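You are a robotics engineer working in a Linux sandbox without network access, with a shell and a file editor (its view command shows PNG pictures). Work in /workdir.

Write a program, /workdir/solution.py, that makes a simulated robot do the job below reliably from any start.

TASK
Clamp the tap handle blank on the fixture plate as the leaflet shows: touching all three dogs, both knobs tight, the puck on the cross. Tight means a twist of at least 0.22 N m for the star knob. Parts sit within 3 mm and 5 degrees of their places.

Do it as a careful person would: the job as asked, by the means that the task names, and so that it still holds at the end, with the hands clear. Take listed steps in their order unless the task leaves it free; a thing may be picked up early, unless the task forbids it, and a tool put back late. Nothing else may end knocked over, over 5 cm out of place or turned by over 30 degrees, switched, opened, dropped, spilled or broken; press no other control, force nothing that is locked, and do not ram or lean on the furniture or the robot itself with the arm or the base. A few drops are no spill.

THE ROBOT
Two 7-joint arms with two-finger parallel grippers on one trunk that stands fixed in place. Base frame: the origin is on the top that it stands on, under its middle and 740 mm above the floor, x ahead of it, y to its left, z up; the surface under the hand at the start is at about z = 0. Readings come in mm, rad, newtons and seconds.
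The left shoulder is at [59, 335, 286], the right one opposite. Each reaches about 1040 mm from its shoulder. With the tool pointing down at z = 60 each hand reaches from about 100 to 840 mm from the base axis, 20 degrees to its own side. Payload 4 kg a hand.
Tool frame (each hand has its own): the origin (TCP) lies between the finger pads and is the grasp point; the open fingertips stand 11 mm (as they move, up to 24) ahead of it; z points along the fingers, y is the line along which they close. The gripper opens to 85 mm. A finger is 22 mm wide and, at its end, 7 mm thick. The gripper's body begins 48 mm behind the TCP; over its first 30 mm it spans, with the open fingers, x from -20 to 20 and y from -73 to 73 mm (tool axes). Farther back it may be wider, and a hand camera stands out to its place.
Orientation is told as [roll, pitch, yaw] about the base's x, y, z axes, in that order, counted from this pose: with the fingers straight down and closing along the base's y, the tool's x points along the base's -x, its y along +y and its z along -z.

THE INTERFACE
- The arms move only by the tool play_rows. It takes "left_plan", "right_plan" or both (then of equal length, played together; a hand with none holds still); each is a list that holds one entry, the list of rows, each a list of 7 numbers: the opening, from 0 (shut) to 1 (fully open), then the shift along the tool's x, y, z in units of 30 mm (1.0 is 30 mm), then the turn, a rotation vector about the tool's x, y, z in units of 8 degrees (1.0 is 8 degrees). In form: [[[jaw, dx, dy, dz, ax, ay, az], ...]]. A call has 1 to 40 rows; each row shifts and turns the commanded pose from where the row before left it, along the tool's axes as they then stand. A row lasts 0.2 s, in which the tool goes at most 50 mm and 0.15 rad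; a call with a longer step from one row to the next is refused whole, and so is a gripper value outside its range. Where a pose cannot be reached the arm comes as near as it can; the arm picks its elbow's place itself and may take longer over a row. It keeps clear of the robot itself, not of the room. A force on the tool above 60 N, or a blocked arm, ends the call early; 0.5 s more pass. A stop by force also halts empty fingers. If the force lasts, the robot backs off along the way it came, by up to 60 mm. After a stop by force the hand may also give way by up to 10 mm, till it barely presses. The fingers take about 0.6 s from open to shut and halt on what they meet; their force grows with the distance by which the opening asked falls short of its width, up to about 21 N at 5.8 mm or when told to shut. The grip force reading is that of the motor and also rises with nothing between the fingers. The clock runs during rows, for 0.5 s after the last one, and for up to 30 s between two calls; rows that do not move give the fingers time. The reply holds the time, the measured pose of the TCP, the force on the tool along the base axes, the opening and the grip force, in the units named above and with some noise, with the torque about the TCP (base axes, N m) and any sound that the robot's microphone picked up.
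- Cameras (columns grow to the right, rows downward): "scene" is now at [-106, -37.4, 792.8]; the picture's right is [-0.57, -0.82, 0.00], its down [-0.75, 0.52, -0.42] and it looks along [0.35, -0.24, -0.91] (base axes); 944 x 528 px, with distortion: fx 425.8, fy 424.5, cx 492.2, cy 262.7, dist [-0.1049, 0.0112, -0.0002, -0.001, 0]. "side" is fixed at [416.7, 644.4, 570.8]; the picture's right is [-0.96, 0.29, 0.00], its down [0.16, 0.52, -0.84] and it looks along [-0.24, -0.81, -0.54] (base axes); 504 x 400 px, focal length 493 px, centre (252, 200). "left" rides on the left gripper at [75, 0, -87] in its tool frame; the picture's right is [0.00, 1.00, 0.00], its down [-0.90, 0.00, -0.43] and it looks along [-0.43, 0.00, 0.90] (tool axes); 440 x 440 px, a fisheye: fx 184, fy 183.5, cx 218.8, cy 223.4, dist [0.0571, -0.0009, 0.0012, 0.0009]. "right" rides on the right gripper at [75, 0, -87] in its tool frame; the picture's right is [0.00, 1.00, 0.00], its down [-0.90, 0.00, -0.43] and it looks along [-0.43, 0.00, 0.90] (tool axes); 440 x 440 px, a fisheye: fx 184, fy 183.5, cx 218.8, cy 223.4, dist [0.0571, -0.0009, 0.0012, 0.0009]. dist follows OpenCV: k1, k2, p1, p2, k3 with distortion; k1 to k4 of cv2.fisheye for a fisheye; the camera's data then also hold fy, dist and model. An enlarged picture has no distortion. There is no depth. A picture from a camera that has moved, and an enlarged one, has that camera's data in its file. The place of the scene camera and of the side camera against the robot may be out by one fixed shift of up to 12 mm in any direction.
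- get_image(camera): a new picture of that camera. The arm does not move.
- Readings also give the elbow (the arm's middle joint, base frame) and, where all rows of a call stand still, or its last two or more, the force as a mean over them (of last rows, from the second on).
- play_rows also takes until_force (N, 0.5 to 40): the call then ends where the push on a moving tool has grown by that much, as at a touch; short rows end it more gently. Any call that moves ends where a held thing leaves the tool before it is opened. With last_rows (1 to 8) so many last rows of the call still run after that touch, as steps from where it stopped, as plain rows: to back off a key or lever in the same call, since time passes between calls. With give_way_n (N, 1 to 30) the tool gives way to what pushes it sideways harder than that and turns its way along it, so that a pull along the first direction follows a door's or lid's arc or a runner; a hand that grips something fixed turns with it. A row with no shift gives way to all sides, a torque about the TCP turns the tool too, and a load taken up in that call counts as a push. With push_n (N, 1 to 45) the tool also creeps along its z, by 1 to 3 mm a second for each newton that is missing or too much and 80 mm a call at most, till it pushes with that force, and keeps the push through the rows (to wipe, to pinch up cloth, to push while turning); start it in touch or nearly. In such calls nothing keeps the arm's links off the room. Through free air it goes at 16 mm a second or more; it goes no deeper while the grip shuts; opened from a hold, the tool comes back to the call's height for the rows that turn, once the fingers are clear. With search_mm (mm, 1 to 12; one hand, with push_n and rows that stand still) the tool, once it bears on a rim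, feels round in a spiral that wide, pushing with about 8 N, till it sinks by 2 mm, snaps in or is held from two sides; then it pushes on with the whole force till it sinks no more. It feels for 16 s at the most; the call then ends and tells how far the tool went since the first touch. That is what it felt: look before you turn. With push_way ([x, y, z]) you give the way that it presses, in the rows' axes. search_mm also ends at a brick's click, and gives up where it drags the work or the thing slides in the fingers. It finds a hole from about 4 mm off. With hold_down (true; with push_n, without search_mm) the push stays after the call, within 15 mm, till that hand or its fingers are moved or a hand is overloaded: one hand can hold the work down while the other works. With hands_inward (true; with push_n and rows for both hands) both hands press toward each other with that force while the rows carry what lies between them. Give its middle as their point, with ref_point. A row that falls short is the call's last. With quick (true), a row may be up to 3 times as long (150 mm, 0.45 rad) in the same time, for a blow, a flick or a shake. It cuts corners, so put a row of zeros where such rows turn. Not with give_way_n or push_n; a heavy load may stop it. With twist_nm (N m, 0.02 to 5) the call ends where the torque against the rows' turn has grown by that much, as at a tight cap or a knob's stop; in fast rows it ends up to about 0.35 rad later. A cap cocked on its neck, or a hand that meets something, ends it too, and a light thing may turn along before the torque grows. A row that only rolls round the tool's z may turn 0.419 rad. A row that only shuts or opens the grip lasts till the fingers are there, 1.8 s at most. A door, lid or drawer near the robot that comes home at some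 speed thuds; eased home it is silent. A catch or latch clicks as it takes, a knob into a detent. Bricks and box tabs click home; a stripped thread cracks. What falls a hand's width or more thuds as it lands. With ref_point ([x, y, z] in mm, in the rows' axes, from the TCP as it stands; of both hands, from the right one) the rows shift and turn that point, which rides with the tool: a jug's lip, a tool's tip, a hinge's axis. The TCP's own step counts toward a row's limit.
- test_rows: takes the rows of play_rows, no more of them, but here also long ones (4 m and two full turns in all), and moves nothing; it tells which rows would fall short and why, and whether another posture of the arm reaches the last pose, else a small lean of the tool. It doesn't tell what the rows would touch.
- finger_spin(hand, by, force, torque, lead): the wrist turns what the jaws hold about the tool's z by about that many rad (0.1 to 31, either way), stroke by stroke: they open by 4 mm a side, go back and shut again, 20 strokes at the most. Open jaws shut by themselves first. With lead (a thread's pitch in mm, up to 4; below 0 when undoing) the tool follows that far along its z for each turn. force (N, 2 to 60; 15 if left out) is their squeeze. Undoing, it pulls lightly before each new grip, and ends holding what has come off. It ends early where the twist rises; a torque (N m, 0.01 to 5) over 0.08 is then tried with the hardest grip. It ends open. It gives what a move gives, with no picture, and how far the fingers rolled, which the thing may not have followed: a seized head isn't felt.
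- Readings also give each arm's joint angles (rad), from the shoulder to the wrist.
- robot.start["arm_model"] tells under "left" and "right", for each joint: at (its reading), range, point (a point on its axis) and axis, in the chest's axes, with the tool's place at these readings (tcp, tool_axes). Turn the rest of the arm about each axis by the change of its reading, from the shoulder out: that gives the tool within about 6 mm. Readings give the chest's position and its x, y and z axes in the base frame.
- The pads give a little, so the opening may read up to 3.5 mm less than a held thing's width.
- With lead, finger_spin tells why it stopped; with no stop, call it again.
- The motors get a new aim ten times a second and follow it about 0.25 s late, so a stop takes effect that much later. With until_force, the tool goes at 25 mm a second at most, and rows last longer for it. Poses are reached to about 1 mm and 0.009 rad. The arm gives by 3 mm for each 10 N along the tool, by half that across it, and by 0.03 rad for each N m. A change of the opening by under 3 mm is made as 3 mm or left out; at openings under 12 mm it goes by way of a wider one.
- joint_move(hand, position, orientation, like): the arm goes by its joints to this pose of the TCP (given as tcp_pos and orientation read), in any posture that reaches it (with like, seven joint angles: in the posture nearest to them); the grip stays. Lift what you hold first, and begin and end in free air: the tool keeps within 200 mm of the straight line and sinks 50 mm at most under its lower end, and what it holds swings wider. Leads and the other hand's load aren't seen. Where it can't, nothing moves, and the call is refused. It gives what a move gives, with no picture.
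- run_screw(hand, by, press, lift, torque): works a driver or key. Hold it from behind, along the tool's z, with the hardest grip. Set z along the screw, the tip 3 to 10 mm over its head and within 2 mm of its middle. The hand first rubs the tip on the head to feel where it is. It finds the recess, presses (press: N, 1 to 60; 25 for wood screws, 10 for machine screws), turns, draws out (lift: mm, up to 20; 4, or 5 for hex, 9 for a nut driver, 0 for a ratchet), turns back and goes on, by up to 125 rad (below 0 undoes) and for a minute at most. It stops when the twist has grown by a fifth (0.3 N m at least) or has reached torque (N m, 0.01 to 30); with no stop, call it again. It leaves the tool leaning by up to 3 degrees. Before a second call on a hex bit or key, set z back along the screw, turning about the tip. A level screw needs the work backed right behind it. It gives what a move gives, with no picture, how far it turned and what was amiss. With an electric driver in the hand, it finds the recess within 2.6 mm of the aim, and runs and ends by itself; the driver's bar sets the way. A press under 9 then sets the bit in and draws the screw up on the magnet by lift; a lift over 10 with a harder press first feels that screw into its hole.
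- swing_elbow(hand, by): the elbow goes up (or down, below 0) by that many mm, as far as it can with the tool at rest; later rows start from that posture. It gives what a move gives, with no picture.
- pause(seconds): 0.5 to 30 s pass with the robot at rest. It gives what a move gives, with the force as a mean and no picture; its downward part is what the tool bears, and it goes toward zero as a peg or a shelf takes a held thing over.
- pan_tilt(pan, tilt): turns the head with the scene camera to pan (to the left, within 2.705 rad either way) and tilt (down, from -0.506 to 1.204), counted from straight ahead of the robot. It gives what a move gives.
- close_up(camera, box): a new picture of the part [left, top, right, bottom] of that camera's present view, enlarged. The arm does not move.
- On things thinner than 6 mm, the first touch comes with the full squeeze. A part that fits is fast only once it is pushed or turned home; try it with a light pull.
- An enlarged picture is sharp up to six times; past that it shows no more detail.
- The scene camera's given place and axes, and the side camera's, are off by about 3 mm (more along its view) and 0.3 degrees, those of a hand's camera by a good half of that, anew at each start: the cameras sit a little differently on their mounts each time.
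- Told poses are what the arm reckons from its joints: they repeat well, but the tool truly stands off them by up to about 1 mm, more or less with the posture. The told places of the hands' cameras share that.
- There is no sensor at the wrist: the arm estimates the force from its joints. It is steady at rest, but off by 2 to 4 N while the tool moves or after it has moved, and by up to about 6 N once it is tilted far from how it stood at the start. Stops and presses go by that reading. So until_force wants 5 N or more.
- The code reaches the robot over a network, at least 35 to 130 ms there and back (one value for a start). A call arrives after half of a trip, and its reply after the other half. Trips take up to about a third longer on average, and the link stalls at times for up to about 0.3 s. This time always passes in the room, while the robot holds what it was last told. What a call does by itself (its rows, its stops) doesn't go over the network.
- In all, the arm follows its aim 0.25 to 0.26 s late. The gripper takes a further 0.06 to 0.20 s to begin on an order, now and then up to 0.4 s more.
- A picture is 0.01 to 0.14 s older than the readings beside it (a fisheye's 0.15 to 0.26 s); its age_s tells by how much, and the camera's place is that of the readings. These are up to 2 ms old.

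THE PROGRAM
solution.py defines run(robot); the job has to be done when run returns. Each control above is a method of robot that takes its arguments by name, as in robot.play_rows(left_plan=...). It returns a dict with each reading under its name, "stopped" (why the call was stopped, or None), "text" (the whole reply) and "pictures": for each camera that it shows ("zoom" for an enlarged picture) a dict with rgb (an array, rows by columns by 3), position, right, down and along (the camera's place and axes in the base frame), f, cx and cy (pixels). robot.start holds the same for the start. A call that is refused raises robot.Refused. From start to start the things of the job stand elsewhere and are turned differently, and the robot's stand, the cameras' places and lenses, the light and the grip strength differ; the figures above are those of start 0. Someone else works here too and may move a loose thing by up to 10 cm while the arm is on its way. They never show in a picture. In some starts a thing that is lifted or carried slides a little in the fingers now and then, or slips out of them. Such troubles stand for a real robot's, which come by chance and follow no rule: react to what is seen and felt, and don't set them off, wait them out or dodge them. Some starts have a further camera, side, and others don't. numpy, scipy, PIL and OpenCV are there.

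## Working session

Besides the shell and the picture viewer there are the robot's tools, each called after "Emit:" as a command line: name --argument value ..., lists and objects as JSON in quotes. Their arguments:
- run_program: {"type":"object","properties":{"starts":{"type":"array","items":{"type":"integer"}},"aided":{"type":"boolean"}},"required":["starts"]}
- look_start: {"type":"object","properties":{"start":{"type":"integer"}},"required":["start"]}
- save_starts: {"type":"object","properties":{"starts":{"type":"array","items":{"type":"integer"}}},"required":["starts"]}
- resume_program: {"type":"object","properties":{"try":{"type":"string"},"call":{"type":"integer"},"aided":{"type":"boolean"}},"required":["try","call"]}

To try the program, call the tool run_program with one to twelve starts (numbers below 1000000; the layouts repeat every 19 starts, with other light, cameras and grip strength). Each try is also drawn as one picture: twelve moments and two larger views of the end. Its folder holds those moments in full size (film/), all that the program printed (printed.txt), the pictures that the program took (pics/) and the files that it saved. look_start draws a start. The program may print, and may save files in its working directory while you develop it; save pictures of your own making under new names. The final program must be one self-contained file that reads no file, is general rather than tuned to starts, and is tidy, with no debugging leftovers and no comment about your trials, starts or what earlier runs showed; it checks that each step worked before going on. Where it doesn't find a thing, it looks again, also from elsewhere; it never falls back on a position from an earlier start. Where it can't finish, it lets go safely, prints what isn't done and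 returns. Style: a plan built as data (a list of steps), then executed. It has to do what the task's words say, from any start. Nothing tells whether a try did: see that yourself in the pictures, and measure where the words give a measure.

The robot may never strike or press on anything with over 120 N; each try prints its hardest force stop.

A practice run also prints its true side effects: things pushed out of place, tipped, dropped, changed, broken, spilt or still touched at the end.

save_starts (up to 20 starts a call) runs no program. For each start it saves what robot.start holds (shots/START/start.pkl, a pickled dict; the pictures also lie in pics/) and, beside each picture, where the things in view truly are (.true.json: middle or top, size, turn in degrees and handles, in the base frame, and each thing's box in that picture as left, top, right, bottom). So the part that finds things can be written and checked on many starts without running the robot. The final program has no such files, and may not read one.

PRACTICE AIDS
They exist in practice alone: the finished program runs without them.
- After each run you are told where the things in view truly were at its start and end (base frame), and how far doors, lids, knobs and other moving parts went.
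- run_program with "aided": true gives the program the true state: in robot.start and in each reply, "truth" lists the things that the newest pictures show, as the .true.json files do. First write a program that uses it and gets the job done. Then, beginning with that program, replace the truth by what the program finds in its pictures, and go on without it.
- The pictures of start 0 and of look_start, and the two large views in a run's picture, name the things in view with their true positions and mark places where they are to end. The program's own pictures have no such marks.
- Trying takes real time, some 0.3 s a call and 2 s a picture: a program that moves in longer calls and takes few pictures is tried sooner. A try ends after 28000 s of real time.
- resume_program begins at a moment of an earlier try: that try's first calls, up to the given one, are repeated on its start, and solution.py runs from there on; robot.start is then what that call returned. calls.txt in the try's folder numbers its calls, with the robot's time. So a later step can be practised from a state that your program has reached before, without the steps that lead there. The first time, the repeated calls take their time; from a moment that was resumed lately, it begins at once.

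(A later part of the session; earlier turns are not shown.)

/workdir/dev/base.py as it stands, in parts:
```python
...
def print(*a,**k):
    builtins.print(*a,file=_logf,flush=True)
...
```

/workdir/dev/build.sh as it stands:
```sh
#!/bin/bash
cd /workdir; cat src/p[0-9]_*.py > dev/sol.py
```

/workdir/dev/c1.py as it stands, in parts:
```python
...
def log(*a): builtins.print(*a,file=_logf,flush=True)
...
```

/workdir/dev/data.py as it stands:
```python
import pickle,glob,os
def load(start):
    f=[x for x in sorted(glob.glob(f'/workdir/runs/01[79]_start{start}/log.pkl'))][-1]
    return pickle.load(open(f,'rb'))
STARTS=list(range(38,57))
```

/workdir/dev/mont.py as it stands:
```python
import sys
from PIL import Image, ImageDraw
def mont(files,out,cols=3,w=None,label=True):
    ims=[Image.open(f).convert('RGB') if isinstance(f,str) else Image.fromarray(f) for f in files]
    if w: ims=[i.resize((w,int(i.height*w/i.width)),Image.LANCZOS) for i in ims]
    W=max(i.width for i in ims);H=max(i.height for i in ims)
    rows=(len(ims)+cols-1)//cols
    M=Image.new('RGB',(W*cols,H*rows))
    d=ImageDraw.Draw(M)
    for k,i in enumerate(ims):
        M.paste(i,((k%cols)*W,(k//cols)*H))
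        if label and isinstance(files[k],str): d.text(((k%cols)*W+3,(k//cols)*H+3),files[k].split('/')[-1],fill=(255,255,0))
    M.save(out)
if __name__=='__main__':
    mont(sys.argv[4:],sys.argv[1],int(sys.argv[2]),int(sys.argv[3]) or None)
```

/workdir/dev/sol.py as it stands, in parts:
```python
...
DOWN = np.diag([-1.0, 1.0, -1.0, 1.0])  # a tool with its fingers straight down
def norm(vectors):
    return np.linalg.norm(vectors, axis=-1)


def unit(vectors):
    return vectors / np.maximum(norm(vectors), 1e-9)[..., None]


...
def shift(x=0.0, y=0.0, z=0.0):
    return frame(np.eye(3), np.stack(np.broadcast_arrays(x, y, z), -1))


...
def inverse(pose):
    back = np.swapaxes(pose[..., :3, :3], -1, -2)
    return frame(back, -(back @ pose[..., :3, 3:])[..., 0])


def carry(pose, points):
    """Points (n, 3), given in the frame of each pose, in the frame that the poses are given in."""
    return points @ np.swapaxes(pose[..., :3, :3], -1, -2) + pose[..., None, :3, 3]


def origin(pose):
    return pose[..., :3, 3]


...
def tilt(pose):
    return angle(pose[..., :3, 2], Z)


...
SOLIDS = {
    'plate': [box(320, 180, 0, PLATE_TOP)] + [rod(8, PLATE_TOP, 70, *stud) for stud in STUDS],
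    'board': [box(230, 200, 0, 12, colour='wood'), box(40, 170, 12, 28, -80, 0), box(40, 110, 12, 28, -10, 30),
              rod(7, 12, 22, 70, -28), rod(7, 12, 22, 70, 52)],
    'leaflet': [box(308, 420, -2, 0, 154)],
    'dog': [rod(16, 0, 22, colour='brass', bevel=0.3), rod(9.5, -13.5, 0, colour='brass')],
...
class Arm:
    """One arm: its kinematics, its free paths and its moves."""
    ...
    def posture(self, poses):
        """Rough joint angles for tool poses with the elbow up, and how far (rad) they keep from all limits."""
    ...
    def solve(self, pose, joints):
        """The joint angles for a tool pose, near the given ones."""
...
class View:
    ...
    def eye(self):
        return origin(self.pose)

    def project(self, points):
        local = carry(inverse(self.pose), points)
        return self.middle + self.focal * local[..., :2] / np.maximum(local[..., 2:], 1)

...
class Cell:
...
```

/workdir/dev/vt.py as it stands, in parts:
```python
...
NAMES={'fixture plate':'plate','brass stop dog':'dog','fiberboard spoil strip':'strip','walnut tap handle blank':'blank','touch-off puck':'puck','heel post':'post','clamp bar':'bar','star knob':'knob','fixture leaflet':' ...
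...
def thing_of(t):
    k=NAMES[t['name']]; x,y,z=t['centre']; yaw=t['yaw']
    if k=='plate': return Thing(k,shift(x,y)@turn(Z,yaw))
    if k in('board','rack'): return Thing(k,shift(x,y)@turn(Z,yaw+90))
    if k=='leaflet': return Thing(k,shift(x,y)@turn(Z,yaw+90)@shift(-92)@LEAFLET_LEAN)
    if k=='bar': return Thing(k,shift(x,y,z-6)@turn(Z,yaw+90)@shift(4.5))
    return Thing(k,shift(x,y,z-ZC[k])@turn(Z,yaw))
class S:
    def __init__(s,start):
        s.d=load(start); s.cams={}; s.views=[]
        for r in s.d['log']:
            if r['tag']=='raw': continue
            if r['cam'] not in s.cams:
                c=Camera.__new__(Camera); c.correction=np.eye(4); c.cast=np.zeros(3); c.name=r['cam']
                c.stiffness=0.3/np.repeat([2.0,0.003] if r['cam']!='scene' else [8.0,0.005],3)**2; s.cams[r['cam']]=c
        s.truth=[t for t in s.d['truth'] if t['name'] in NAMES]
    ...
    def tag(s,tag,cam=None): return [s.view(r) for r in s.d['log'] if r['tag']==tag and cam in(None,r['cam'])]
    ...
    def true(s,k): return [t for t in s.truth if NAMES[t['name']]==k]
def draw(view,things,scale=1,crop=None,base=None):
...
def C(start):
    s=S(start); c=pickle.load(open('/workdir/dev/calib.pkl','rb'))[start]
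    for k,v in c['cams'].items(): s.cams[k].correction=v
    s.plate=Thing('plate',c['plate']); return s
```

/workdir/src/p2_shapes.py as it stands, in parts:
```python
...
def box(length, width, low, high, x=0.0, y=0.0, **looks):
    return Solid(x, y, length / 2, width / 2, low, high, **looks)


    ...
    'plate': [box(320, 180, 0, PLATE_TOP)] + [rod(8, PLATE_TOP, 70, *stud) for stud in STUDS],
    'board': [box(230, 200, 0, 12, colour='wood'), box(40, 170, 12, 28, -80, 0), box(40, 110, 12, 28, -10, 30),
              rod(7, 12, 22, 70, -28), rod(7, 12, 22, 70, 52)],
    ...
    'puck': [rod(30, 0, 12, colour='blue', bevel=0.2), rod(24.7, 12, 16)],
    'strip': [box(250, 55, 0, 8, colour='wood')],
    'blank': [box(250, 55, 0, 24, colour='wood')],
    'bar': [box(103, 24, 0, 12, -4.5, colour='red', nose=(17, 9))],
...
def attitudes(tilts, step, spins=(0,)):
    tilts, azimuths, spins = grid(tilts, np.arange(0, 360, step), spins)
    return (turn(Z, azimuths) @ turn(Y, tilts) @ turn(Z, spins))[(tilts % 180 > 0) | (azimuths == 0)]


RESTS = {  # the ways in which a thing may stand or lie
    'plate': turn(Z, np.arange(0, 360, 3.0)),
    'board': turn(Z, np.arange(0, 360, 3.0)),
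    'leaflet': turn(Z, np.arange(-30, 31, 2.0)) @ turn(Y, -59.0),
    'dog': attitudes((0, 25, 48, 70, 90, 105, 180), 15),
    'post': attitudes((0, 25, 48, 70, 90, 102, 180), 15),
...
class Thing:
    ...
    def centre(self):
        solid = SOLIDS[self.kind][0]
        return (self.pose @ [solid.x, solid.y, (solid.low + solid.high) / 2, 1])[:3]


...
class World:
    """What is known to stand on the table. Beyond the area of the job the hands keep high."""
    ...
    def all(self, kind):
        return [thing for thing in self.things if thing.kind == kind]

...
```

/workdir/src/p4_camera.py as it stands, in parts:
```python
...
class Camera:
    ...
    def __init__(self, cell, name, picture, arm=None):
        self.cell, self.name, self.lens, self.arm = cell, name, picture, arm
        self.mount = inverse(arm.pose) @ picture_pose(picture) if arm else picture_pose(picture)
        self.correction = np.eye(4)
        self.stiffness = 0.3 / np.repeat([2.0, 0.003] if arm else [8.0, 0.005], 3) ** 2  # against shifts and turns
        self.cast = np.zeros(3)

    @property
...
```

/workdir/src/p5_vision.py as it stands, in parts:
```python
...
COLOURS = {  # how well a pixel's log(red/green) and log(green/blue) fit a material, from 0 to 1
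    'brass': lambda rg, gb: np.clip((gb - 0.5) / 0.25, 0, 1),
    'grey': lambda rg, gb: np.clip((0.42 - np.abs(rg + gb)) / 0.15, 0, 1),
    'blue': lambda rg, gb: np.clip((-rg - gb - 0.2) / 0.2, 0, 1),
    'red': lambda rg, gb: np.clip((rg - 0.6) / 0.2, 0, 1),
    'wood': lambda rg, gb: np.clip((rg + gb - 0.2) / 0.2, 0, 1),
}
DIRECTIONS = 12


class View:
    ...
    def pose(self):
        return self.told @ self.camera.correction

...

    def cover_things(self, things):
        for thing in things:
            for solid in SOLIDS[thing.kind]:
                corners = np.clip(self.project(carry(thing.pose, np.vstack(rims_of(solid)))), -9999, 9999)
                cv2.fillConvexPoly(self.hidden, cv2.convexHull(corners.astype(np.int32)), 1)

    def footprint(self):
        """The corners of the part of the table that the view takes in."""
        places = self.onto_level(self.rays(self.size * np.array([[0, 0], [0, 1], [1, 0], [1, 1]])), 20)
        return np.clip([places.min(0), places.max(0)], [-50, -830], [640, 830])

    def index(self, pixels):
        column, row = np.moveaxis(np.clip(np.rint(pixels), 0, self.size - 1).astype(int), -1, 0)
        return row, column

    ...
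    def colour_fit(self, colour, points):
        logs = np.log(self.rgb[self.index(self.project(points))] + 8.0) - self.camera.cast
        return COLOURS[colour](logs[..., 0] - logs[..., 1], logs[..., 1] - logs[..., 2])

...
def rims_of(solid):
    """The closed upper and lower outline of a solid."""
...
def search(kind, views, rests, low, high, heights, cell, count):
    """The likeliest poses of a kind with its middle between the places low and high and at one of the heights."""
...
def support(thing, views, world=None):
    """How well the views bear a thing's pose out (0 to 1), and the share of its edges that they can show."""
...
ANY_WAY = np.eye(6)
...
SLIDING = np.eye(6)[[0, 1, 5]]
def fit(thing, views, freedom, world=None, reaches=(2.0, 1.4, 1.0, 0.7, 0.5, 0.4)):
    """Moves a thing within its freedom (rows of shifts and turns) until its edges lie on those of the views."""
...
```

```bash
cd /workdir && python - <<'E'
s=open('src/p5_vision.py').read()
old=s[s.index("    'brass': lambda"):s.index("}\nDIRECTIONS")]
new='''    'brass': lambda rg, gb: (gb - 0.45) / 0.2,
    'grey': lambda rg, gb: (0.33 - np.abs(rg + gb)) / 0.12,
    'blue': lambda rg, gb: (-rg - gb - 0.2) / 0.2,
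    'red': lambda rg, gb: (rg - 0.4) / 0.2,
    'plywood': lambda rg, gb: (rg + gb - 0.15) / 0.15,
    'fibreboard': lambda rg, gb: np.minimum(gb - rg - 0.01, gb - 0.1) / 0.06,
    'walnut': lambda rg, gb: np.minimum(rg - gb + 0.09, rg - 0.13) / 0.06,
'''
s=s.replace(old,new)
s=s.replace("return COLOURS[colour](logs[..., 0] - logs[..., 1], logs[..., 1] - logs[..., 2])","return np.clip(COLOURS[colour](logs[..., 0] - logs[..., 1], logs[..., 1] - logs[..., 2]), 0, 1)")
open('src/p5_vision.py','w').write(s)
s=open('src/p2_shapes.py').read()
s=s.replace("box(230, 200, 0, 12, colour='wood')","box(230, 200, 0, 12, colour='plywood')").replace("box(250, 55, 0, 8, colour='wood')","box(250, 55, 0, 8, colour='fibreboard')").replace("box(250, 55, 0, 24, colour='wood')","box(250, 55, 0, 24, colour='walnut')")
open('src/p2_shapes.py','w').write(s)
s=open('src/p4_camera.py').read()
s=s.replace("        self.cast = np.zeros(3)\n","        logs = np.log(picture['rgb'].reshape(-1, 3) + 8.0)\n        self.cast = np.median(logs - logs[:, 1:2], 0)  # the tint of the light\n")
open('src/p4_camera.py','w').write(s)
s=open('dev/vt.py').read()
s=s.replace("c.cast=np.zeros(3);","l=np.log(s.d['start']['pictures'][r['cam']]['rgb'].reshape(-1,3)+8.0); c.cast=np.median(l-l[:,1:2],0);")
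open('dev/vt.py','w').write(s)
E
dev/build.sh; cd dev; cat > t11.py <<'E'
from vt import *
import sys
def windows(low,high,size):
    n=np.ceil((high-low)/size).astype(int); step=(high-low)/n
    return [(low+step*[i,j],low+step*[i+1,j+1]) for i in range(n[0]) for j in range(n[1])]
def sweep(kind,views,world,count):
    f=[]
    for v in views:
        for lo,hi in windows(*v.footprint(),dict(post=140,dog=160,knob=200,puck=270)[kind]):
            f+=search(kind,[v],RESTS[kind],lo,hi,np.arange(10,40,6.),2.0,count)
    f.sort(key=lambda r:-r[0]); res=[]
    for sc,p in f:
        th=Thing(kind,p)
        if sum(norm(th.centre[:2]-r[2].centre[:2])<15 for r in res)>=2: continue
        fit(th,views,ANY_WAY,world,(2,1.4,1,.7)); res.append((support(th,views,world)[0],sc,th))
        if len(res)>=2*count+6: break
    return sorted(res,key=lambda r:-r[0])
for st in STARTS[int(sys.argv[1])::2]:
    s=C(st); wide=s.tag('wide'); tiles=s.tag('tile')
    p=search('board',wide,RESTS['board'],np.array([120.,-450]),np.array([450.,450]),[6.0],3.0,1)[0][1]
    B=fit(Thing('board',p),tiles,SLIDING,None,(5,3,2,1.4,1,.7,.5))
    L=thing_of(s.true('leaflet')[0]); L.pose=shift(-13)@L.pose
    W=World(); W.things=[B,L,s.plate]
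    for v in tiles: v.cover_things([L])
    o=[]; t0=time.time()
    for k,n in(('dog',3),('post',2),('knob',2),('puck',1)):
        res=sweep(k,tiles,W,n); T=s.true(k); tr=[]
        for t in T:
            m=[r for r in res if norm(r[2].centre[:2]-t['centre'][:2])<14]
            tr.append(f"{m[0][0]:.2f}"+(f"(T{t['tilt']}:{tilt(m[0][2].pose):.0f})" if abs(tilt(m[0][2].pose)-t['tilt'])>12 else '') if m else 'MISS')
        fp=[r for r in res if all(norm(r[2].centre[:2]-t['centre'][:2])>=14 for t in T)]
        on=lambda r:min((norm(r[2].centre[:2]-t['centre'][:2]),NAMES[t['name']]) for t in s.truth)
        o.append(f"{k} {' '.join(tr)} fp "+(f"{fp[0][0]:.2f}"+(on(fp[0])[1] if on(fp[0])[0]<25 else '') if fp else '-')+' |')
    print(st,*o,round(time.time()-t0,1),flush=True)
E
export OMP_NUM_THREADS=1 OPENBLAS_NUM_THREADS=1; python t11.py 0 > /tmp/o0 & python t11.py 1 > /tmp/o1; wait; sort /tmp/o0 /tmp/o1
```

```text
38 dog 0.58 0.63 0.61 fp 0.61dog | post 0.65 0.31 fp 0.65puck | knob 0.66 0.70 fp 0.56 | puck 0.75(T0:155) fp 0.22 | 32.1
39 dog 0.50 0.56 0.54(T0:23) fp 0.48dog | post 0.34(T100:71) 0.56 fp 0.55puck | knob 0.59 0.60 fp 0.41 | puck 0.68 fp 0.42 | 32.5
40 dog 0.60 0.64 0.57(T0:29) fp 0.75dog | post 0.44 0.80 fp 0.68post | knob 0.61 0.67 fp 0.36 | puck 0.74(T0:153) fp 0.27 | 32.4
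41 dog 0.55(T90:72) 0.61 0.56 fp 0.60dog | post 0.56 0.64 fp 0.53 | knob 0.53 0.55 fp 0.36 | puck 0.69 fp 0.37 | 32.5
42 dog 0.63 0.61 0.66 fp 0.63dog | post 0.57 0.61 fp 0.65puck | knob 0.50 0.61 fp 0.27 | puck 0.62 fp 0.36 | 31.2
43 dog 0.64 0.62(T0:29) 0.70 fp 0.64dog | post 0.56 0.53(T0:70) fp 0.65post | knob 0.63 0.64 fp 0.59knob | puck 0.65 fp 0.46 | 31.0
44 dog 0.55 0.51 0.59 fp 0.54dog | post 0.68 0.56 fp 0.50puck | knob 0.62 0.61 fp 0.57knob | puck 0.73(T0:175) fp 0.35 | 33.0
45 dog 0.53(T0:19) 0.54 0.58 fp 0.43dog | post 0.40 0.68 fp 0.52puck | knob 0.59 0.66 fp 0.39 | puck 0.60 fp 0.47 | 32.9
46 dog 0.56 0.36 0.55 fp 0.22dog | post 0.63 0.54 fp 0.55post | knob 0.62 0.62 fp 0.48 | puck MISS fp 0.59puck | 31.8
47 dog 0.49 0.46(T0:33) 0.47 fp 0.57dog | post 0.63 0.67 fp 0.61post | knob 0.50 0.57 fp 0.55 | puck MISS fp 0.43puck | 32.4
48 dog 0.52(T0:29) 0.56(T0:21) 0.67 fp 0.57dog | post 0.64 0.59 fp 0.49puck | knob 0.64 0.64 fp 0.52 | puck 0.67(T0:174) fp 0.42 | 33.7
49 dog 0.63 0.69 0.62(T0:29) fp 0.62dog | post 0.60 0.62 fp 0.53puck | knob 0.65 0.64 fp 0.40knob | puck 0.67 fp 0.39 | 32.1
50 dog 0.42(T0:26) 0.67 0.69 fp 0.68dog | post 0.67 0.61 fp 0.58post | knob 0.60 0.60 fp 0.56 | puck 0.62 fp 0.53 | 32.6
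51 dog 0.51(T0:23) 0.56(T0:26) 0.69 fp 0.65dog | post 0.65(T43:24) 0.61 fp 0.50 | knob 0.62 0.70 fp 0.36 | puck 0.60 fp 0.39 | 32.5
52 dog 0.57 0.65 0.22(T90:51) fp 0.53dog | post 0.59 0.35 fp 0.48puck | knob 0.58 0.59 fp 0.45 | puck 0.69 fp 0.38 | 32.8
53 dog 0.55 0.68(T0:16) 0.64(T0:24) fp 0.65dog | post 0.38 0.50 fp 0.62puck | knob 0.55 0.63 fp 0.42 | puck 0.62 fp 0.51 | 32.3
54 dog 0.61 0.58 0.63 fp 0.64dog | post 0.67 0.68 fp 0.55 | knob 0.67 0.64 fp 0.43 | puck 0.59 fp 0.47 | 32.7
55 dog 0.63 0.71 0.66 fp 0.70dog | post 0.76 0.55 fp 0.70post | knob 0.40(T0:32) 0.66 fp 0.37 | puck 0.66 fp 0.35 | 32.0
56 dog 0.46(T0:26) 0.30(T107:44) 0.52 fp 0.59dog | post 0.33(T0:30) 0.72 fp 0.66post | knob 0.60 0.59 fp 0.41 | puck 0.71 fp 0.32 | 31.9
```

```bash
cd /workdir/dev; cat > t11.py <<'E'
from vt import *
import sys
def windows(low,high,size):
    n=np.ceil((high-low)/size).astype(int); step=(high-low)/n
    return [(low+step*[i,j],low+step*[i+1,j+1]) for i in range(n[0]) for j in range(n[1])]
CO=dict(dog=np.vstack([attitudes((0,45),45),attitudes((95,),20)]),post=np.vstack([attitudes((0,45),45),attitudes((95,),15)]),
  knob=np.vstack([attitudes((0,),20,range(0,60,15)),attitudes((45,),45,(0,30))]),puck=attitudes((0,40,110),45))
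def sweep(kind,views,world,count):
    f=[]
    for v in views:
        for lo,hi in windows(*v.footprint(),dict(post=140,dog=160,knob=200,puck=270)[kind]):
            f+=search(kind,[v],CO[kind],lo,hi,[22.],2.0,count)
    f.sort(key=lambda r:-r[0]); res=[]
    for sc,p in f:
        th=Thing(kind,p)
        if any(norm(th.centre[:2]-r[2].centre[:2])<15 for r in res): continue
        res.append((sc,sc,th))
        if len(res)>=2*count+8: break
    return res
ims=[]
for st in STARTS[int(sys.argv[1])::2]:
    s=C(st); tiles=s.tag('tile')
    L=thing_of(s.true('leaflet')[0]); L.pose=shift(-13)@L.pose
    W=World(); W.things=[L,s.plate]
    for v in tiles: v.cover_things([L,Thing('mast',np.eye(4)),Thing('column',shift(60,330)),Thing('column',shift(60,-330))])
    o=[]; t0=time.time(); done=[]
    for k,n in(('puck',1),('dog',3),('knob',2),('post',2)):
        res=sweep(k,tiles,W,n); T=s.true(k); tr=[]
        def off(r,t):
            d=r[2].centre-tiles[0].eye; return norm(np.cross(unit(d),t['centre']-r[2].centre))
        res=[r for r in res if all(off(r,t)>dict(knob=22,puck=18,dog=12)[NAMES[t['name']]] for t in done)]
        for t in T:
            m=[(i,r) for i,r in enumerate(res) if off(r,t)<14]
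            tr.append(f"{m[0][1][0]:.2f}"+(f"#{m[0][0]}" if m[0][0]>=n else '')+(f"(off {off(m[0][1],t):.0f})" if off(m[0][1],t)>7 else '') if m else 'MISS')
        fp=[r for r in res if all(off(r,t)>=25 for t in T)]
        o.append(f"{k} {' '.join(tr)} fp "+(f"{fp[0][0]:.2f}" if fp else '-')+' |'); done+=T
        if k=='post' and fp:
            v=min(tiles,key=lambda v:norm(v.project(fp[0][2].centre[None])[0]-v.size/2)); ims.append(draw(v,[fp[0][2]],1.5,220))
    print(st,*o,round(time.time()-t0,1),flush=True)
mont(ims,f'/tmp/a{sys.argv[1]}.png',5)
E
export OMP_NUM_THREADS=1 OPENBLAS_NUM_THREADS=1; python t11.py 0 > /tmp/o0 & python t11.py 1 > /tmp/o1; wait; sort /tmp/o0 /tmp/o1; python mont.py /tmp/a.png 1 0 /tmp/a0.png /tmp/a1.png
```

```text
38 puck -0.11#3 fp -0.01 | dog -0.02#3 -0.02#4 -0.03#5 fp 0.09 | knob MISS MISS fp 0.30 | post MISS MISS fp 0.27 | 6.7
39 puck -0.07#8(off 12) fp 0.31 | dog 0.00 0.00 -0.01 fp -0.05 | knob MISS MISS fp 0.28 | post 0.36(off 10) MISS fp 0.27 | 7.1
40 puck MISS fp 0.30 | dog 0.00 0.00 0.00 fp -0.04 | knob MISS MISS fp 0.28 | post 0.41 MISS fp 0.27 | 6.5
41 puck 0.00#6 fp 0.34 | dog 0.00 -0.03#3 0.00 fp 0.00 | knob MISS MISS fp 0.30 | post MISS MISS fp 0.27 | 6.8
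42 puck -0.17#8 fp 0.32 | dog -0.02 -0.03 0.00 fp -0.06 | knob MISS MISS fp 0.28 | post MISS MISS fp 0.31 | 6.7
43 puck -0.10#4 fp 0.37 | dog 0.00 0.00 0.00 fp -0.08 | knob MISS MISS fp 0.29 | post MISS MISS fp 0.27 | 6.6
44 puck -0.13#6(off 13) fp 0.27 | dog 0.00 -0.02#4 0.00 fp -0.00 | knob MISS MISS fp 0.28 | post MISS MISS fp 0.28 | 6.6
45 puck -0.13#8 fp 0.12 | dog -0.06#5(off 8) -0.02#3 -0.03#4(off 7) fp 0.09 | knob MISS MISS fp 0.27 | post MISS MISS fp 0.29 | 6.7
46 puck -0.07#9 fp 0.32 | dog -0.03#7 -0.11#11 0.33 fp 0.00 | knob MISS MISS fp 0.31 | post MISS MISS fp 0.30 | 6.3
47 puck 0.35 fp 0.33 | dog 0.00 0.00#3 0.00 fp -0.02 | knob MISS MISS fp 0.26 | post MISS MISS fp 0.27 | 6.6
48 puck -0.10#4 fp 0.24 | dog -0.02 -0.05#6(off 9) -0.01 fp -0.03 | knob MISS MISS fp 0.31 | post MISS MISS fp 0.28 | 6.5
49 puck -0.10#4 fp 0.31 | dog 0.00(off 8) -0.01#3 -0.01 fp 0.00 | knob MISS MISS fp 0.32 | post MISS MISS fp 0.28 | 6.5
50 puck -0.07#9 fp 0.36 | dog -0.01 0.00 -0.03#4 fp -0.02 | knob MISS MISS fp 0.34 | post MISS 0.41 fp 0.26 | 6.6
51 puck -0.08#3 fp -0.00 | dog -0.04#5 -0.01#3(off 8) 0.00 fp 0.12 | knob MISS MISS fp 0.28 | post MISS MISS fp 0.25 | 6.5
52 puck MISS fp 0.36 | dog 0.37 0.00#5(off 7) -0.05#8 fp -0.02 | knob MISS MISS fp 0.34 | post MISS MISS fp 0.25 | 6.5
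53 puck -0.10#4 fp 0.10 | dog -0.02 -0.06#3(off 10) -0.01 fp -0.03 | knob MISS MISS fp 0.29 | post MISS MISS fp 0.25 | 6.9
54 puck -0.03#3 fp 0.18 | dog 0.00#4 0.00 -0.00#5 fp 0.14 | knob MISS MISS fp 0.29 | post MISS MISS fp 0.27 | 6.7
55 puck MISS fp 0.29 | dog -0.01 -0.02 -0.02 fp -0.05 | knob MISS MISS fp 0.26 | post MISS MISS fp 0.23 | 6.7
56 puck MISS fp 0.33 | dog -0.02 -0.06 -0.01 fp -0.07 | knob MISS MISS fp 0.28 | post MISS MISS fp 0.23 | 6.8
```

View /tmp/a.png

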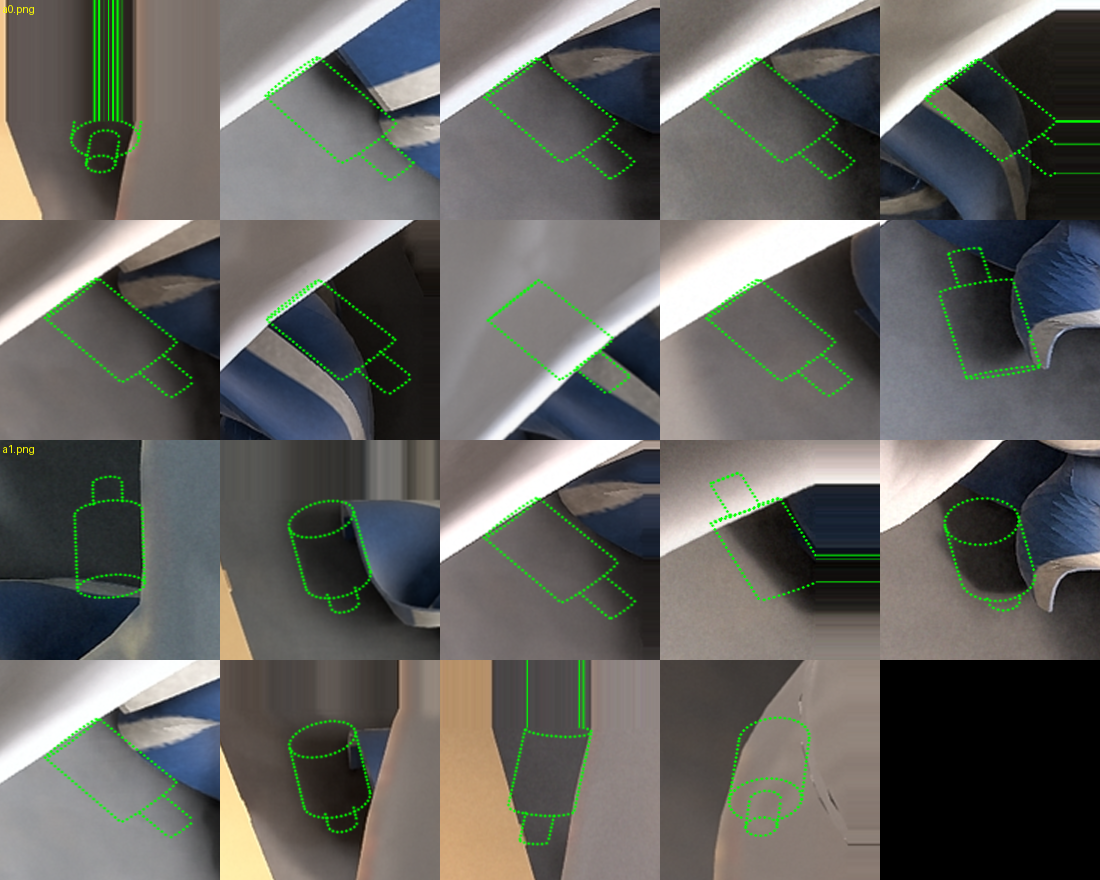

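```bash
cd /workdir && python - <<'E'
s=open('src/p5_vision.py').read()
old=s[s.index("    def cover_things"):s.index("    def footprint")]
new='''    def cover_things(self, things):
        for thing in things:
            for solid in SOLIDS[thing.kind]:
                corners = carry(thing.pose, np.vstack(rims_of(solid)))
                corners = corners[carry(inverse(self.pose), corners)[:, 2] > 60]
                if len(corners):
                    cv2.fillConvexPoly(self.hidden, cv2.convexHull(self.project(corners).astype(np.int32)), 1)

'''
open('src/p5_vision.py','w').write(s.replace(old,new))
s=open('dev/vt.py').read()
s+='''
class FakeCell:
    def __init__(s,start):
        s.reply=dict(start); s.world=World(); s.arms={k:Arm(s,k,start) for k in('left','right')}
        for k,a in s.arms.items(): s.put(a,a.rest)
    def put(s,a,pose):
        s.reply[a.side+'_joint angles']=a.solve(pose,a.posture(pose)[0]); s.reply[a.side+'_tcp_pos']=origin(pose)
        s.reply[a.side+'_orientation']=Rotation.from_matrix((pose@DOWN)[:3,:3]).as_euler('xyz')
    body=Cell.body
'''
open('dev/vt.py','w').write(s)
s=open('dev/t11.py').read()
s=s.replace("[L,Thing('mast',np.eye(4)),Thing('column',shift(60,330)),Thing('column',shift(60,-330))]","[L]+FakeCell(s.d['start']).body(None)")
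open('dev/t11.py','w').write(s)
E
dev/build.sh; cd dev; export OMP_NUM_THREADS=1 OPENBLAS_NUM_THREADS=1; python t11.py 0 > /tmp/o0 & python t11.py 1 > /tmp/o1; wait; sort /tmp/o0 /tmp/o1; python mont.py /tmp/a.png 1 0 /tmp/a0.png /tmp/a1.png
```

```text
38 puck 0.44 fp 0.11 | dog 0.41 0.36 0.41 fp 0.07 | knob 0.44 0.52 fp 0.29 | post 0.48 0.34(off 7) fp 0.33 | 7.6
39 puck 0.40 fp 0.31 | dog 0.38 0.36 0.31 fp - | knob 0.42 0.48 fp 0.29 | post 0.35#3(off 10) 0.42 fp 0.38 | 8.2
40 puck 0.48 fp 0.30 | dog 0.40 0.37 0.43 fp - | knob 0.42 0.44 fp 0.28 | post 0.40 0.48 fp 0.39 | 7.8
41 puck 0.43 fp 0.21 | dog 0.33 0.40 0.41 fp 0.15 | knob 0.42 0.45 fp 0.31 | post 0.41 0.44 fp 0.37 | 7.9
42 puck 0.34 fp 0.12 | dog 0.31 0.38 0.42 fp - | knob 0.43 0.47 fp 0.25 | post 0.44 0.36#3 fp 0.38 | 8.3
43 puck 0.46 fp 0.14 | dog 0.44 0.36 0.34(off 7) fp 0.12 | knob 0.47 0.46 fp 0.30 | post 0.46 0.45 fp 0.38 | 8.4
44 puck 0.40 fp 0.12 | dog 0.32 0.37 0.36 fp - | knob 0.43 0.38 fp 0.27 | post 0.49 0.42 fp 0.36 | 8.2
45 puck 0.39 fp 0.09 | dog 0.21 0.35 0.36 fp 0.07 | knob 0.47 0.45 fp 0.32 | post 0.35(off 10) 0.45 fp 0.34 | 8.2
46 puck 0.42 fp 0.27 | dog 0.35 0.26(off 7) 0.33 fp - | knob 0.45 0.45 fp 0.32 | post 0.42 0.39(off 8) fp 0.35 | 8.0
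47 puck 0.35 fp 0.26 | dog 0.32 0.37 0.39 fp 0.08 | knob 0.43 0.44 fp 0.29 | post 0.41 0.44 fp 0.31 | 8.2
48 puck 0.40 fp 0.17 | dog 0.35 0.32 0.43 fp - | knob 0.48 0.50 fp 0.28 | post 0.45 0.48 fp 0.34 | 8.2
49 puck 0.49 fp 0.19 | dog 0.43 0.41 0.38 fp - | knob 0.44 0.40(off 7) fp 0.32 | post 0.43(off 10) 0.46 fp 0.37 | 8.0
50 puck 0.41 fp 0.30 | dog 0.32 0.43 0.42 fp - | knob 0.43 0.44 fp 0.37 | post 0.51 0.41 fp 0.35 | 8.1
51 puck 0.42 fp 0.09 | dog 0.34 0.36 0.42 fp 0.13 | knob 0.49 0.49 fp 0.29 | post 0.45 0.47 fp 0.36 | 7.9
52 puck 0.44 fp 0.36 | dog 0.37 0.40 0.29 fp - | knob 0.46 0.43 fp 0.35 | post 0.43(off 7) 0.40 fp 0.34 | 8.0
53 puck 0.46 fp 0.07 | dog 0.41 0.31 0.39 fp - | knob 0.43 0.51 fp 0.26 | post 0.37 0.39 fp 0.36 | 8.0
54 puck 0.41 fp 0.15 | dog 0.42 0.42 0.39 fp 0.09 | knob 0.48 0.40 fp 0.28 | post 0.41 0.43 fp 0.36 | 8.4
55 puck 0.44 fp 0.29 | dog 0.35 0.42 0.39 fp - | knob 0.44 0.50 fp 0.31 | post 0.52 0.47(off 9) fp 0.39 | 8.1
56 puck 0.45 fp 0.33 | dog 0.27 0.28 0.37 fp - | knob 0.41 0.45 fp 0.28 | post 0.38 0.47 fp 0.38 | 8.0
```

View /tmp/a.png

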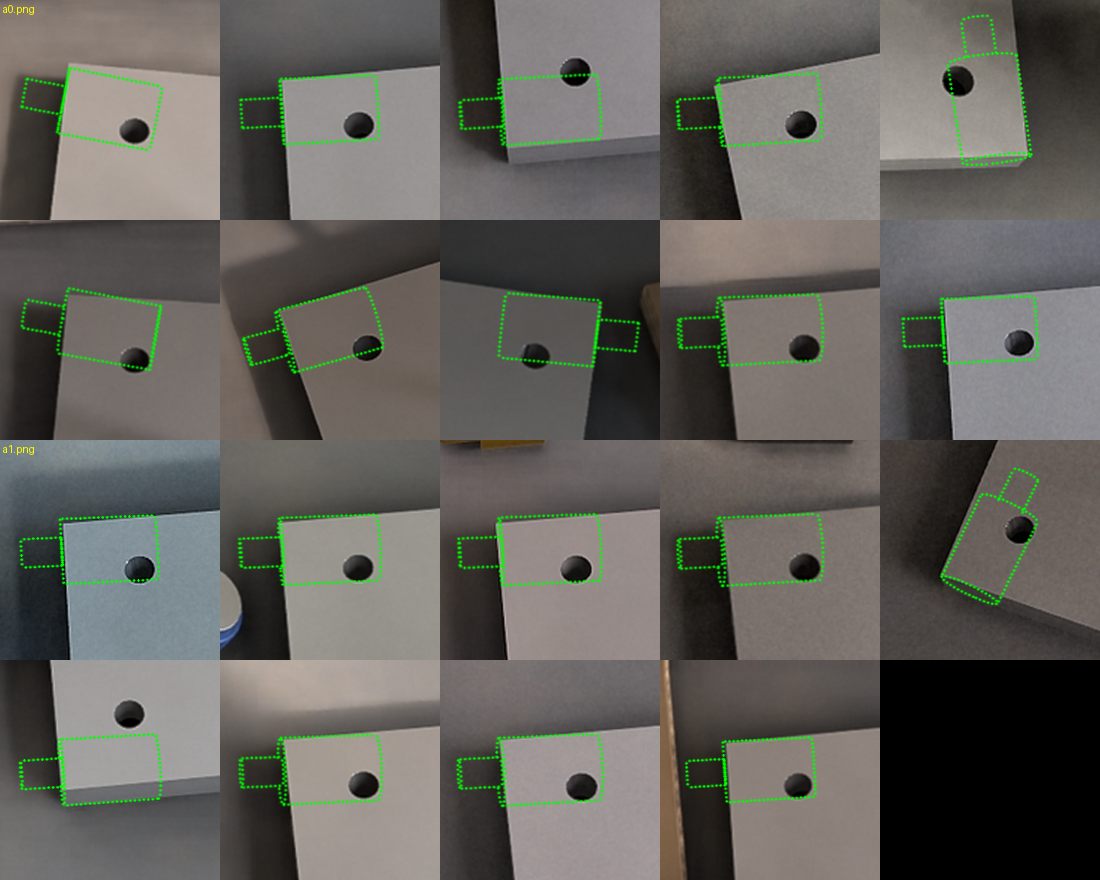

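```bash
cd /workdir; cat dev/e6.py dev/e7.py dev/e8.py | cut -c1-220; for r in 011 012 013; do echo == $r; cut -c1-260 runs/${r}_start16/printed.txt | tail -n 32; done
```

```text
def run(robot):
    x=X(robot)
    def test(h,poses,tag):
        frm=x.pose(h); rows=[]
        for p,R in poses:
            rows+=x.rows(h,np.array(p,float),R,1,1e4,10,frm); frm=(np.array(p,float),R)
        r=robot.test_rows(**{h+'_plan':[rows]}); print(tag,'|',r['text'])
    x.move('right',[400,-350,380],R0)
    x.go('right',[200,-700,300],Rz(-150)@R0)
    x.go('left',[260,-100,150],Rz(100)@R0)
    robot.get_image(camera='scene')
    B=np.array([60,-330,60.])
    for az in (20,50,80):
      d=np.array([np.cos(np.radians(az)),np.sin(np.radians(az)),0])
      for rel in (180,90,0):
        R=Rz(az+rel)@R0
        test('left',[(B+d*250+[0,0,90],R),(B+d*250,R),(B,R)],f'rightbase az {az} camrel {rel}')
    d=np.array([np.cos(.4),np.sin(.4),0])
    for lean in (10,20,30):
        R=Rz(23)@Ry(lean)@Rz(180)@R0
        test('left',[(B+d*250+[0,0,90],R),(B+d*250,R),(B,R)],f'rightbase lean {lean}')
    B=np.array([0,0,60.])
    for az in (0,-40,40):
      d=np.array([np.cos(np.radians(az)),np.sin(np.radians(az)),0])
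      for rel in (180,90,0):
        R=Rz(az+rel)@R0
        test('left',[(np.array([260,-100,150]),R),(B+d*300,R),(B,R)],f'mast az {az} camrel {rel}')
    B=np.array([60,330,60.])
    for lean in (20,35,50):
      for rel in (180,0):
        R=Ry(lean)@Rz(rel+1 if rel==0 else rel)@R0
        test('left',[(np.array([400,200,150]),R),(B+[300,0,0],R),(B,R)],f'own lean {lean} camrel {rel}')
    x.zoom('scene',[0,0,60],120,'mast'); x.zoom('left',[0,0,60],80,'mast');x.zoom('left',[60,-330,120],100,'base')
    x.save()
def run(robot):
    x=X(robot); x.jaw['left']=0; h='left'
    def T():
        t=[t for t in x.r['truth'] if 'knob' in t['name'] and t['centre'][1]<-200]
        r=x.r
        print(r['time_s'],r[h+'_tcp_pos'],r[h+'_orientation'],'F',r[h+'_wrist_force'],'T',r[h+'_ft_torque'],'w',r[h+'_width'],r['stopped'],[(a['centre'],a['yaw'],a['tilt'],a['foot_top_z']) for a in t],{k:v for k,v in r.i
    robot.get_image(camera='left')
    a=np.radians(20)/np.radians(8)
    for i in range(12):
        x.play(h,[[0,0,0,0,0,0,a]]*6,twist_nm=0.3); T()
        if x.r['stopped']: break
        x.play(h,[[50/85,0,0,0,0,0,0]]); T()
        x.play(h,[[50/85,0,0,0,0,0,-a]]*6)
        z=[t for t in robot.get_image(camera='left')['truth'] if 'knob' in t['name'] and t['centre'][1]<-200][0]['foot_top_z'][0]
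        x.move(h,[200,-290,z+12+tip(38)],jaw=50/85)
        x.play(h,[[0,0,0,0,0,0,0]]); T()
    print(x.r['text'])
    x.play(h,[[0,0,0,0,0,0,0]]*3); T()
    x.play(h,[[0,0,0,0,0,0,.3]]*10,twist_nm=0.3); T()
    x.play(h,[[0,0,0,0,0,0,0]]*3); T()
    x.play(h,[[50/85,0,0,0,0,0,0]]); T()
def run(robot):
    x=X(robot); x.jaw['left']=0; h='left'
    def T(tag=''):
        t=[t for t in x.r['truth'] if ('knob' in t['name'] or 'bar' in t['name']) and abs(t['centre'][1]-x.pose(h)[0][1])<30]
        r=x.r
        print(tag,r['time_s'],r[h+'_tcp_pos'],r[h+'_orientation'][2],'F',r[h+'_wrist_force'],'T',r[h+'_ft_torque'][2],r.get('left_mean torque'),'w',r[h+'_width'],(r['stopped'] or '')[:90],[(a['centre'],a['yaw'],a['tilt']
    robot.get_image(camera='left')
    a=23.9/8; o=50/85
    x.play(h,[[0,0,0,0,0,0,a]]*5); 
    for i in range(10):
        x.play(h,[[o,0,0,0,0,0,0]]+[[o,0,0,0,0,0,-3*.999]]*10+[[0,0,0,0,0,0,0]]); T('regrip')
        x.play(h,[[0,0,0,1.25*24/360/30,0,0,3*.999]]*10,twist_nm=0.25); T('turn')
        if x.r['stopped']: break
    x.play(h,[[0,0,0,0,0,0,0]]*3); T(); print(x.r['text'])
    for tq in (0.2,0.3):
        x.play(h,[[0,0,0,0,0,0,.15]]*20,twist_nm=tq); T('slow')
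        x.play(h,[[0,0,0,0,0,0,0]]*3); T()
    x.play(h,[[o,0,0,0,0,0,0]]); T('open')
    x.play(h,[[0,0,0,0,0,0,0]]); T('shut')
    x.play(h,[[0,0,0,0,0,0,.15]]*20,twist_nm=.4); T('slow')
    x.play(h,[[o,0,0,0,0,0,0]]); T('open')
    x.jaw[h]=o
    x.move(h,[200,-290,160]); R=Rz(186)@R0
    x.move(h,[250,-100,160],R); x.move(h,[351,95,140],R); x.move(h,[351,95,12+tip(38)],R); x.grip(h,0); x.move(h,[351,95,140],R); x.move(h,[200,-110,140],R)
    x.fine(h,[202,-110,70+12+tip(38)+3],R); robot.get_image(camera='left')
    x.move(h,[202,-110,60+12+tip(38)],R,step=2,until_force=6); T('off 2')
    x.play(h,[[0,0,0,0,0,0,0]]*3,push_n=6,search_mm=3); T('search'); x.say(h)
    x.play(h,[[0,0,0,0,0,0,a]]*5,push_n=5); T('turn')
    x.play(h,[[0,0,0,-.1,0,0,0]]*2,until_force=6); T('pull')
== 011
== 012
== 013
```

```bash
cd /workdir; for r in 007 008 009 010 012 013; do echo == $r; ls runs/${r}_start16 | tr '\n' ' '; echo; done; cut -c1-330 runs/013_start16/log.txt | tail -n 40
```

```text
== 007
calls.txt film film.png log.pkl pics printed.txt solution.py 
== 008
calls.txt film film.png log.pkl log.txt pics printed.txt solution.py 
== 009
calls.txt film film.png log.txt printed.txt solution.py 
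== 010
calls.txt film film.png log.pkl log.txt pics printed.txt solution.py 
== 012
calls.txt film film.png log.txt pics printed.txt solution.py 
== 013
calls.txt film film.png log.txt pics printed.txt solution.py 
left_width: 37.6
left_finger_force: 30.8
left_joint angles: [1.45, 0.963, 0.243, 1.016, -0.213, 1.18, -1.511]
left_elbow: [107.0, -12.8, 524.9]
right_tcp_pos: [199.9, -700.4, 300.2]
right_orientation: [-0.004, 0.0, -2.616]
right_wrist_force: [0.6, -1.7, -0.8]
right_mean force: [0.54, -1.6, -0.78]
right_ft_torque: [0.4, 0.04, -0.06]
right_width: 36.0
right_finger_force: 0.1
right_joint angles: [-1.176, 0.227, 0.045, 1.621, -0.009, 1.297, 1.749]
right_elbow: [91.2, -419.0, 696.1]
left joints allow a turn about the tool's z of: [2.618, -1.745]
chest position: [-0.2, -0.0, 285.8]
chest axes: [[1.0, 0.0, 0.0], [0.0, 1.0, 0.0], [0.0, 0.0, 1.0]]
head pan, tilt: [-0.508, 1.201]
slow 370.5 [200.5, -290.0, 95.4] -2.864 F [0.2, -0.1, 3.8] T -0.05 None w 37.6 stopped in row 3 (left hand): the torque grew by the amount asked; the commanded pose is n [([195.0, -290.0, 56.0], -90.0, 0), ([200.0, -290.0, 73.0], -164.0, 0)] {}
 371.6 [200.5, -290.0, 95.4] -2.862 F [0.1, -2.3, 1.3] T -0.06 None w 37.6  [([195.0, -290.0, 56.0], -90.0, 0), ([200.0, -290.0, 73.0], -164.0, 0)] {}
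slow 372.7 [200.5, -290.0, 95.4] -2.876 F [1.5, -3.0, 1.9] T -0.06 None w 37.6 stopped in row 3 (left hand): the torque grew by the amount asked; the commanded pose is n [([195.0, -290.0, 56.0], -90.0, 0), ([200.0, -290.0, 73.0], -165.0, 0)] {}
 373.9 [200.5, -290.1, 95.4] -2.875 F [-0.2, 1.0, 3.6] T 0.03 None w 37.6  [([195.0, -290.0, 56.0], -90.0, 0), ([200.0, -290.0, 73.0], -164.0, 0)] {}
open 374.8 [200.5, -290.1, 95.3] -2.875 F [-0.6, -0.7, 1.3] T 0.01 None w 50.4  [([195.0, -290.0, 56.0], -90.0, 0), ([200.0, -290.0, 73.0], -164.0, 0)] {}
shut 376.5 [200.4, -290.1, 95.3] -2.875 F [-0.5, -1.0, 1.4] T -0.11 None w 37.6  [([195.0, -290.0, 56.0], -90.0, 0), ([200.0, -290.0, 73.0], -164.0, 0)] {}
slow 377.7 [200.4, -290.1, 95.3] -2.897 F [-1.0, -0.7, 1.4] T -0.18 None w 37.6 stopped in row 4 (left hand): the torque grew by the amount asked; the commanded pose is n [([195.0, -290.0, 56.0], -90.0, 0), ([200.0, -290.0, 73.0], -166.0, 0)] {}
open 378.7 [200.4, -290.0, 95.2] -2.894 F [-0.8, -1.1, 1.2] T -0.01 None w 50.4  [([195.0, -290.0, 56.0], -90.0, 0), ([200.0, -290.0, 73.0], -166.0, 0)] {}
move left to [ 200. -290.  160.] err [-0.1  0.7  0.8] [-0.03 -0.13 -0.  ] F [-0.9, 0.6, 2.8] w 50.4 q [1.443, 0.899, 0.241, 0.93, -0.19, 1.325, -1.494] t 379.6 stop None
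move left to [ 250. -100.  160.] err [-0.5 -0.6 -0.3] [ 0.11  0.01 -0.01] F [-0.2, 0.7, 3.4] w 50.4 q [1.286, 0.531, 0.201, 1.655, -0.122, 0.97, -1.148] t 381.4 stop None
move left to [351.  95. 140.] err [-0.7  0.4 -0.8] [ 0.1   0.13 -0.01] F [-1.3, -1.5, 2.1] w 50.4 q [0.848, 0.382, 0.225, 2.004, -0.119, 0.77, -0.658] t 383.3 stop None
move left to [351.   95.   34.5] err [ 0.6  0.  -0.5] [ 0.15  0.25 -0.01] F [-1.2, -0.2, 2.9] w 50.4 q [0.798, 0.618, 0.171, 2.094, -0.227, 0.45, -0.557] t 384.5 stop None
grip left 0 -> 37.6 30.3 [-0.9, 0.9, 3.3] [352.2, 94.6, 35.1]
move left to [351.  95. 140.] err [-0.1  0.7  0. ] [-0.11 -0.01  0.11] F [-1.0, 0.2, 1.8] w 37.6 q [0.866, 0.38, 0.251, 2.005, -0.136, 0.77, -0.641] t 386.8 stop None
move left to [ 200. -110.  140.] err [ 0.3 -0.4  0.4] [-0.12  0.04  0.11] F [0.0, 1.0, 1.9] w 37.6 q [1.384, 0.541, 0.185, 1.71, -0.124, 0.899, -1.253] t 389.6 stop None
move left to [ 202.  -110.   107.5] err [-0.5 -0.4  0.5] [-0.12  0.05 -0.01] F [-1.5, 0.4, 2.0] w 37.6 q [1.374, 0.593, 0.175, 1.747, -0.136, 0.812, -1.241] t 391.1 stop None
move left to [ 202.  -110.   107.5] err [0.1 1.  0. ] [-0.12  0.04  0.11] F [-1.5, 0.4, 1.9] w 37.6 q [1.37, 0.592, 0.175, 1.751, -0.136, 0.808, -1.237] t 391.9 stop None
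move left to [ 202.  -110.    94.5] err [-0.3  0.2 10.2] [-0.12  0.04  0.11] F [-1.6, 0.9, 3.1] w 37.6 q [1.372, 0.597, 0.173, 1.752, -0.136, 0.803, -1.239] t 393.4 stop stopped in row 4 (left hand): the force on the tool changed by as much as was asked; the commanded pose now lies on the row's line, as far along as the tool got
off 2 393.4 [201.7, -109.8, 104.7] -3.035 F [-1.6, 0.9, 3.1] T 0.04 None w 37.6 stopped in row 4 (left hand): the force on the tool changed by as much as was asked; the c [([195.0, -110.0, 56.0], -90.0, 0), ([201.0, -110.0, 82.0], -174.0, 4)] {}
search 405.8 [200.2, -110.0, 103.6] -3.032 F [-1.5, 2.5, 2.8] T 0.02 None w 37.6 stopped in row 3 (left hand): it sank and bears again, or is held from two sides; the comm [([195.0, -110.0, 56.0], -90.0, 0), ([200.0, -110.0, 81.0], -173.0, 0)] {}
   SAY left [200.2, -110.0, 103.6] [0.005, 0.021, -3.032] F [-1.5, 2.5, 2.8] T [-0.3, -0.3, 0.02] w 37.6 {'stopped': 'stopped in row 3 (left hand): it sank and bears again, or is held from two sides; the commanded pose is now the measured one', 'time_s': 405.8, 'the left tool went since the first touch': [-1.5, 0.0, -1.1]}
turn 409.4 [199.9, -110.3, 103.1] 1.16 F [1.0, -0.2, 3.1] T -0.07 None w 37.6  [([195.0, -110.0, 56.0], -90.0, 0), ([200.0, -110.0, 80.0], 67.0, 0)] {}
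pull 410.6 [199.9, -110.3, 103.1] 1.16 F [0.4, -0.8, 2.0] T -0.08 None w 37.6 stopped in row 2 (left hand): the force on the tool changed by as much as was asked; the c [([195.0, -110.0, 56.0], -90.0, 0), ([200.0, -110.0, 80.0], 67.0, 0)] {}
```

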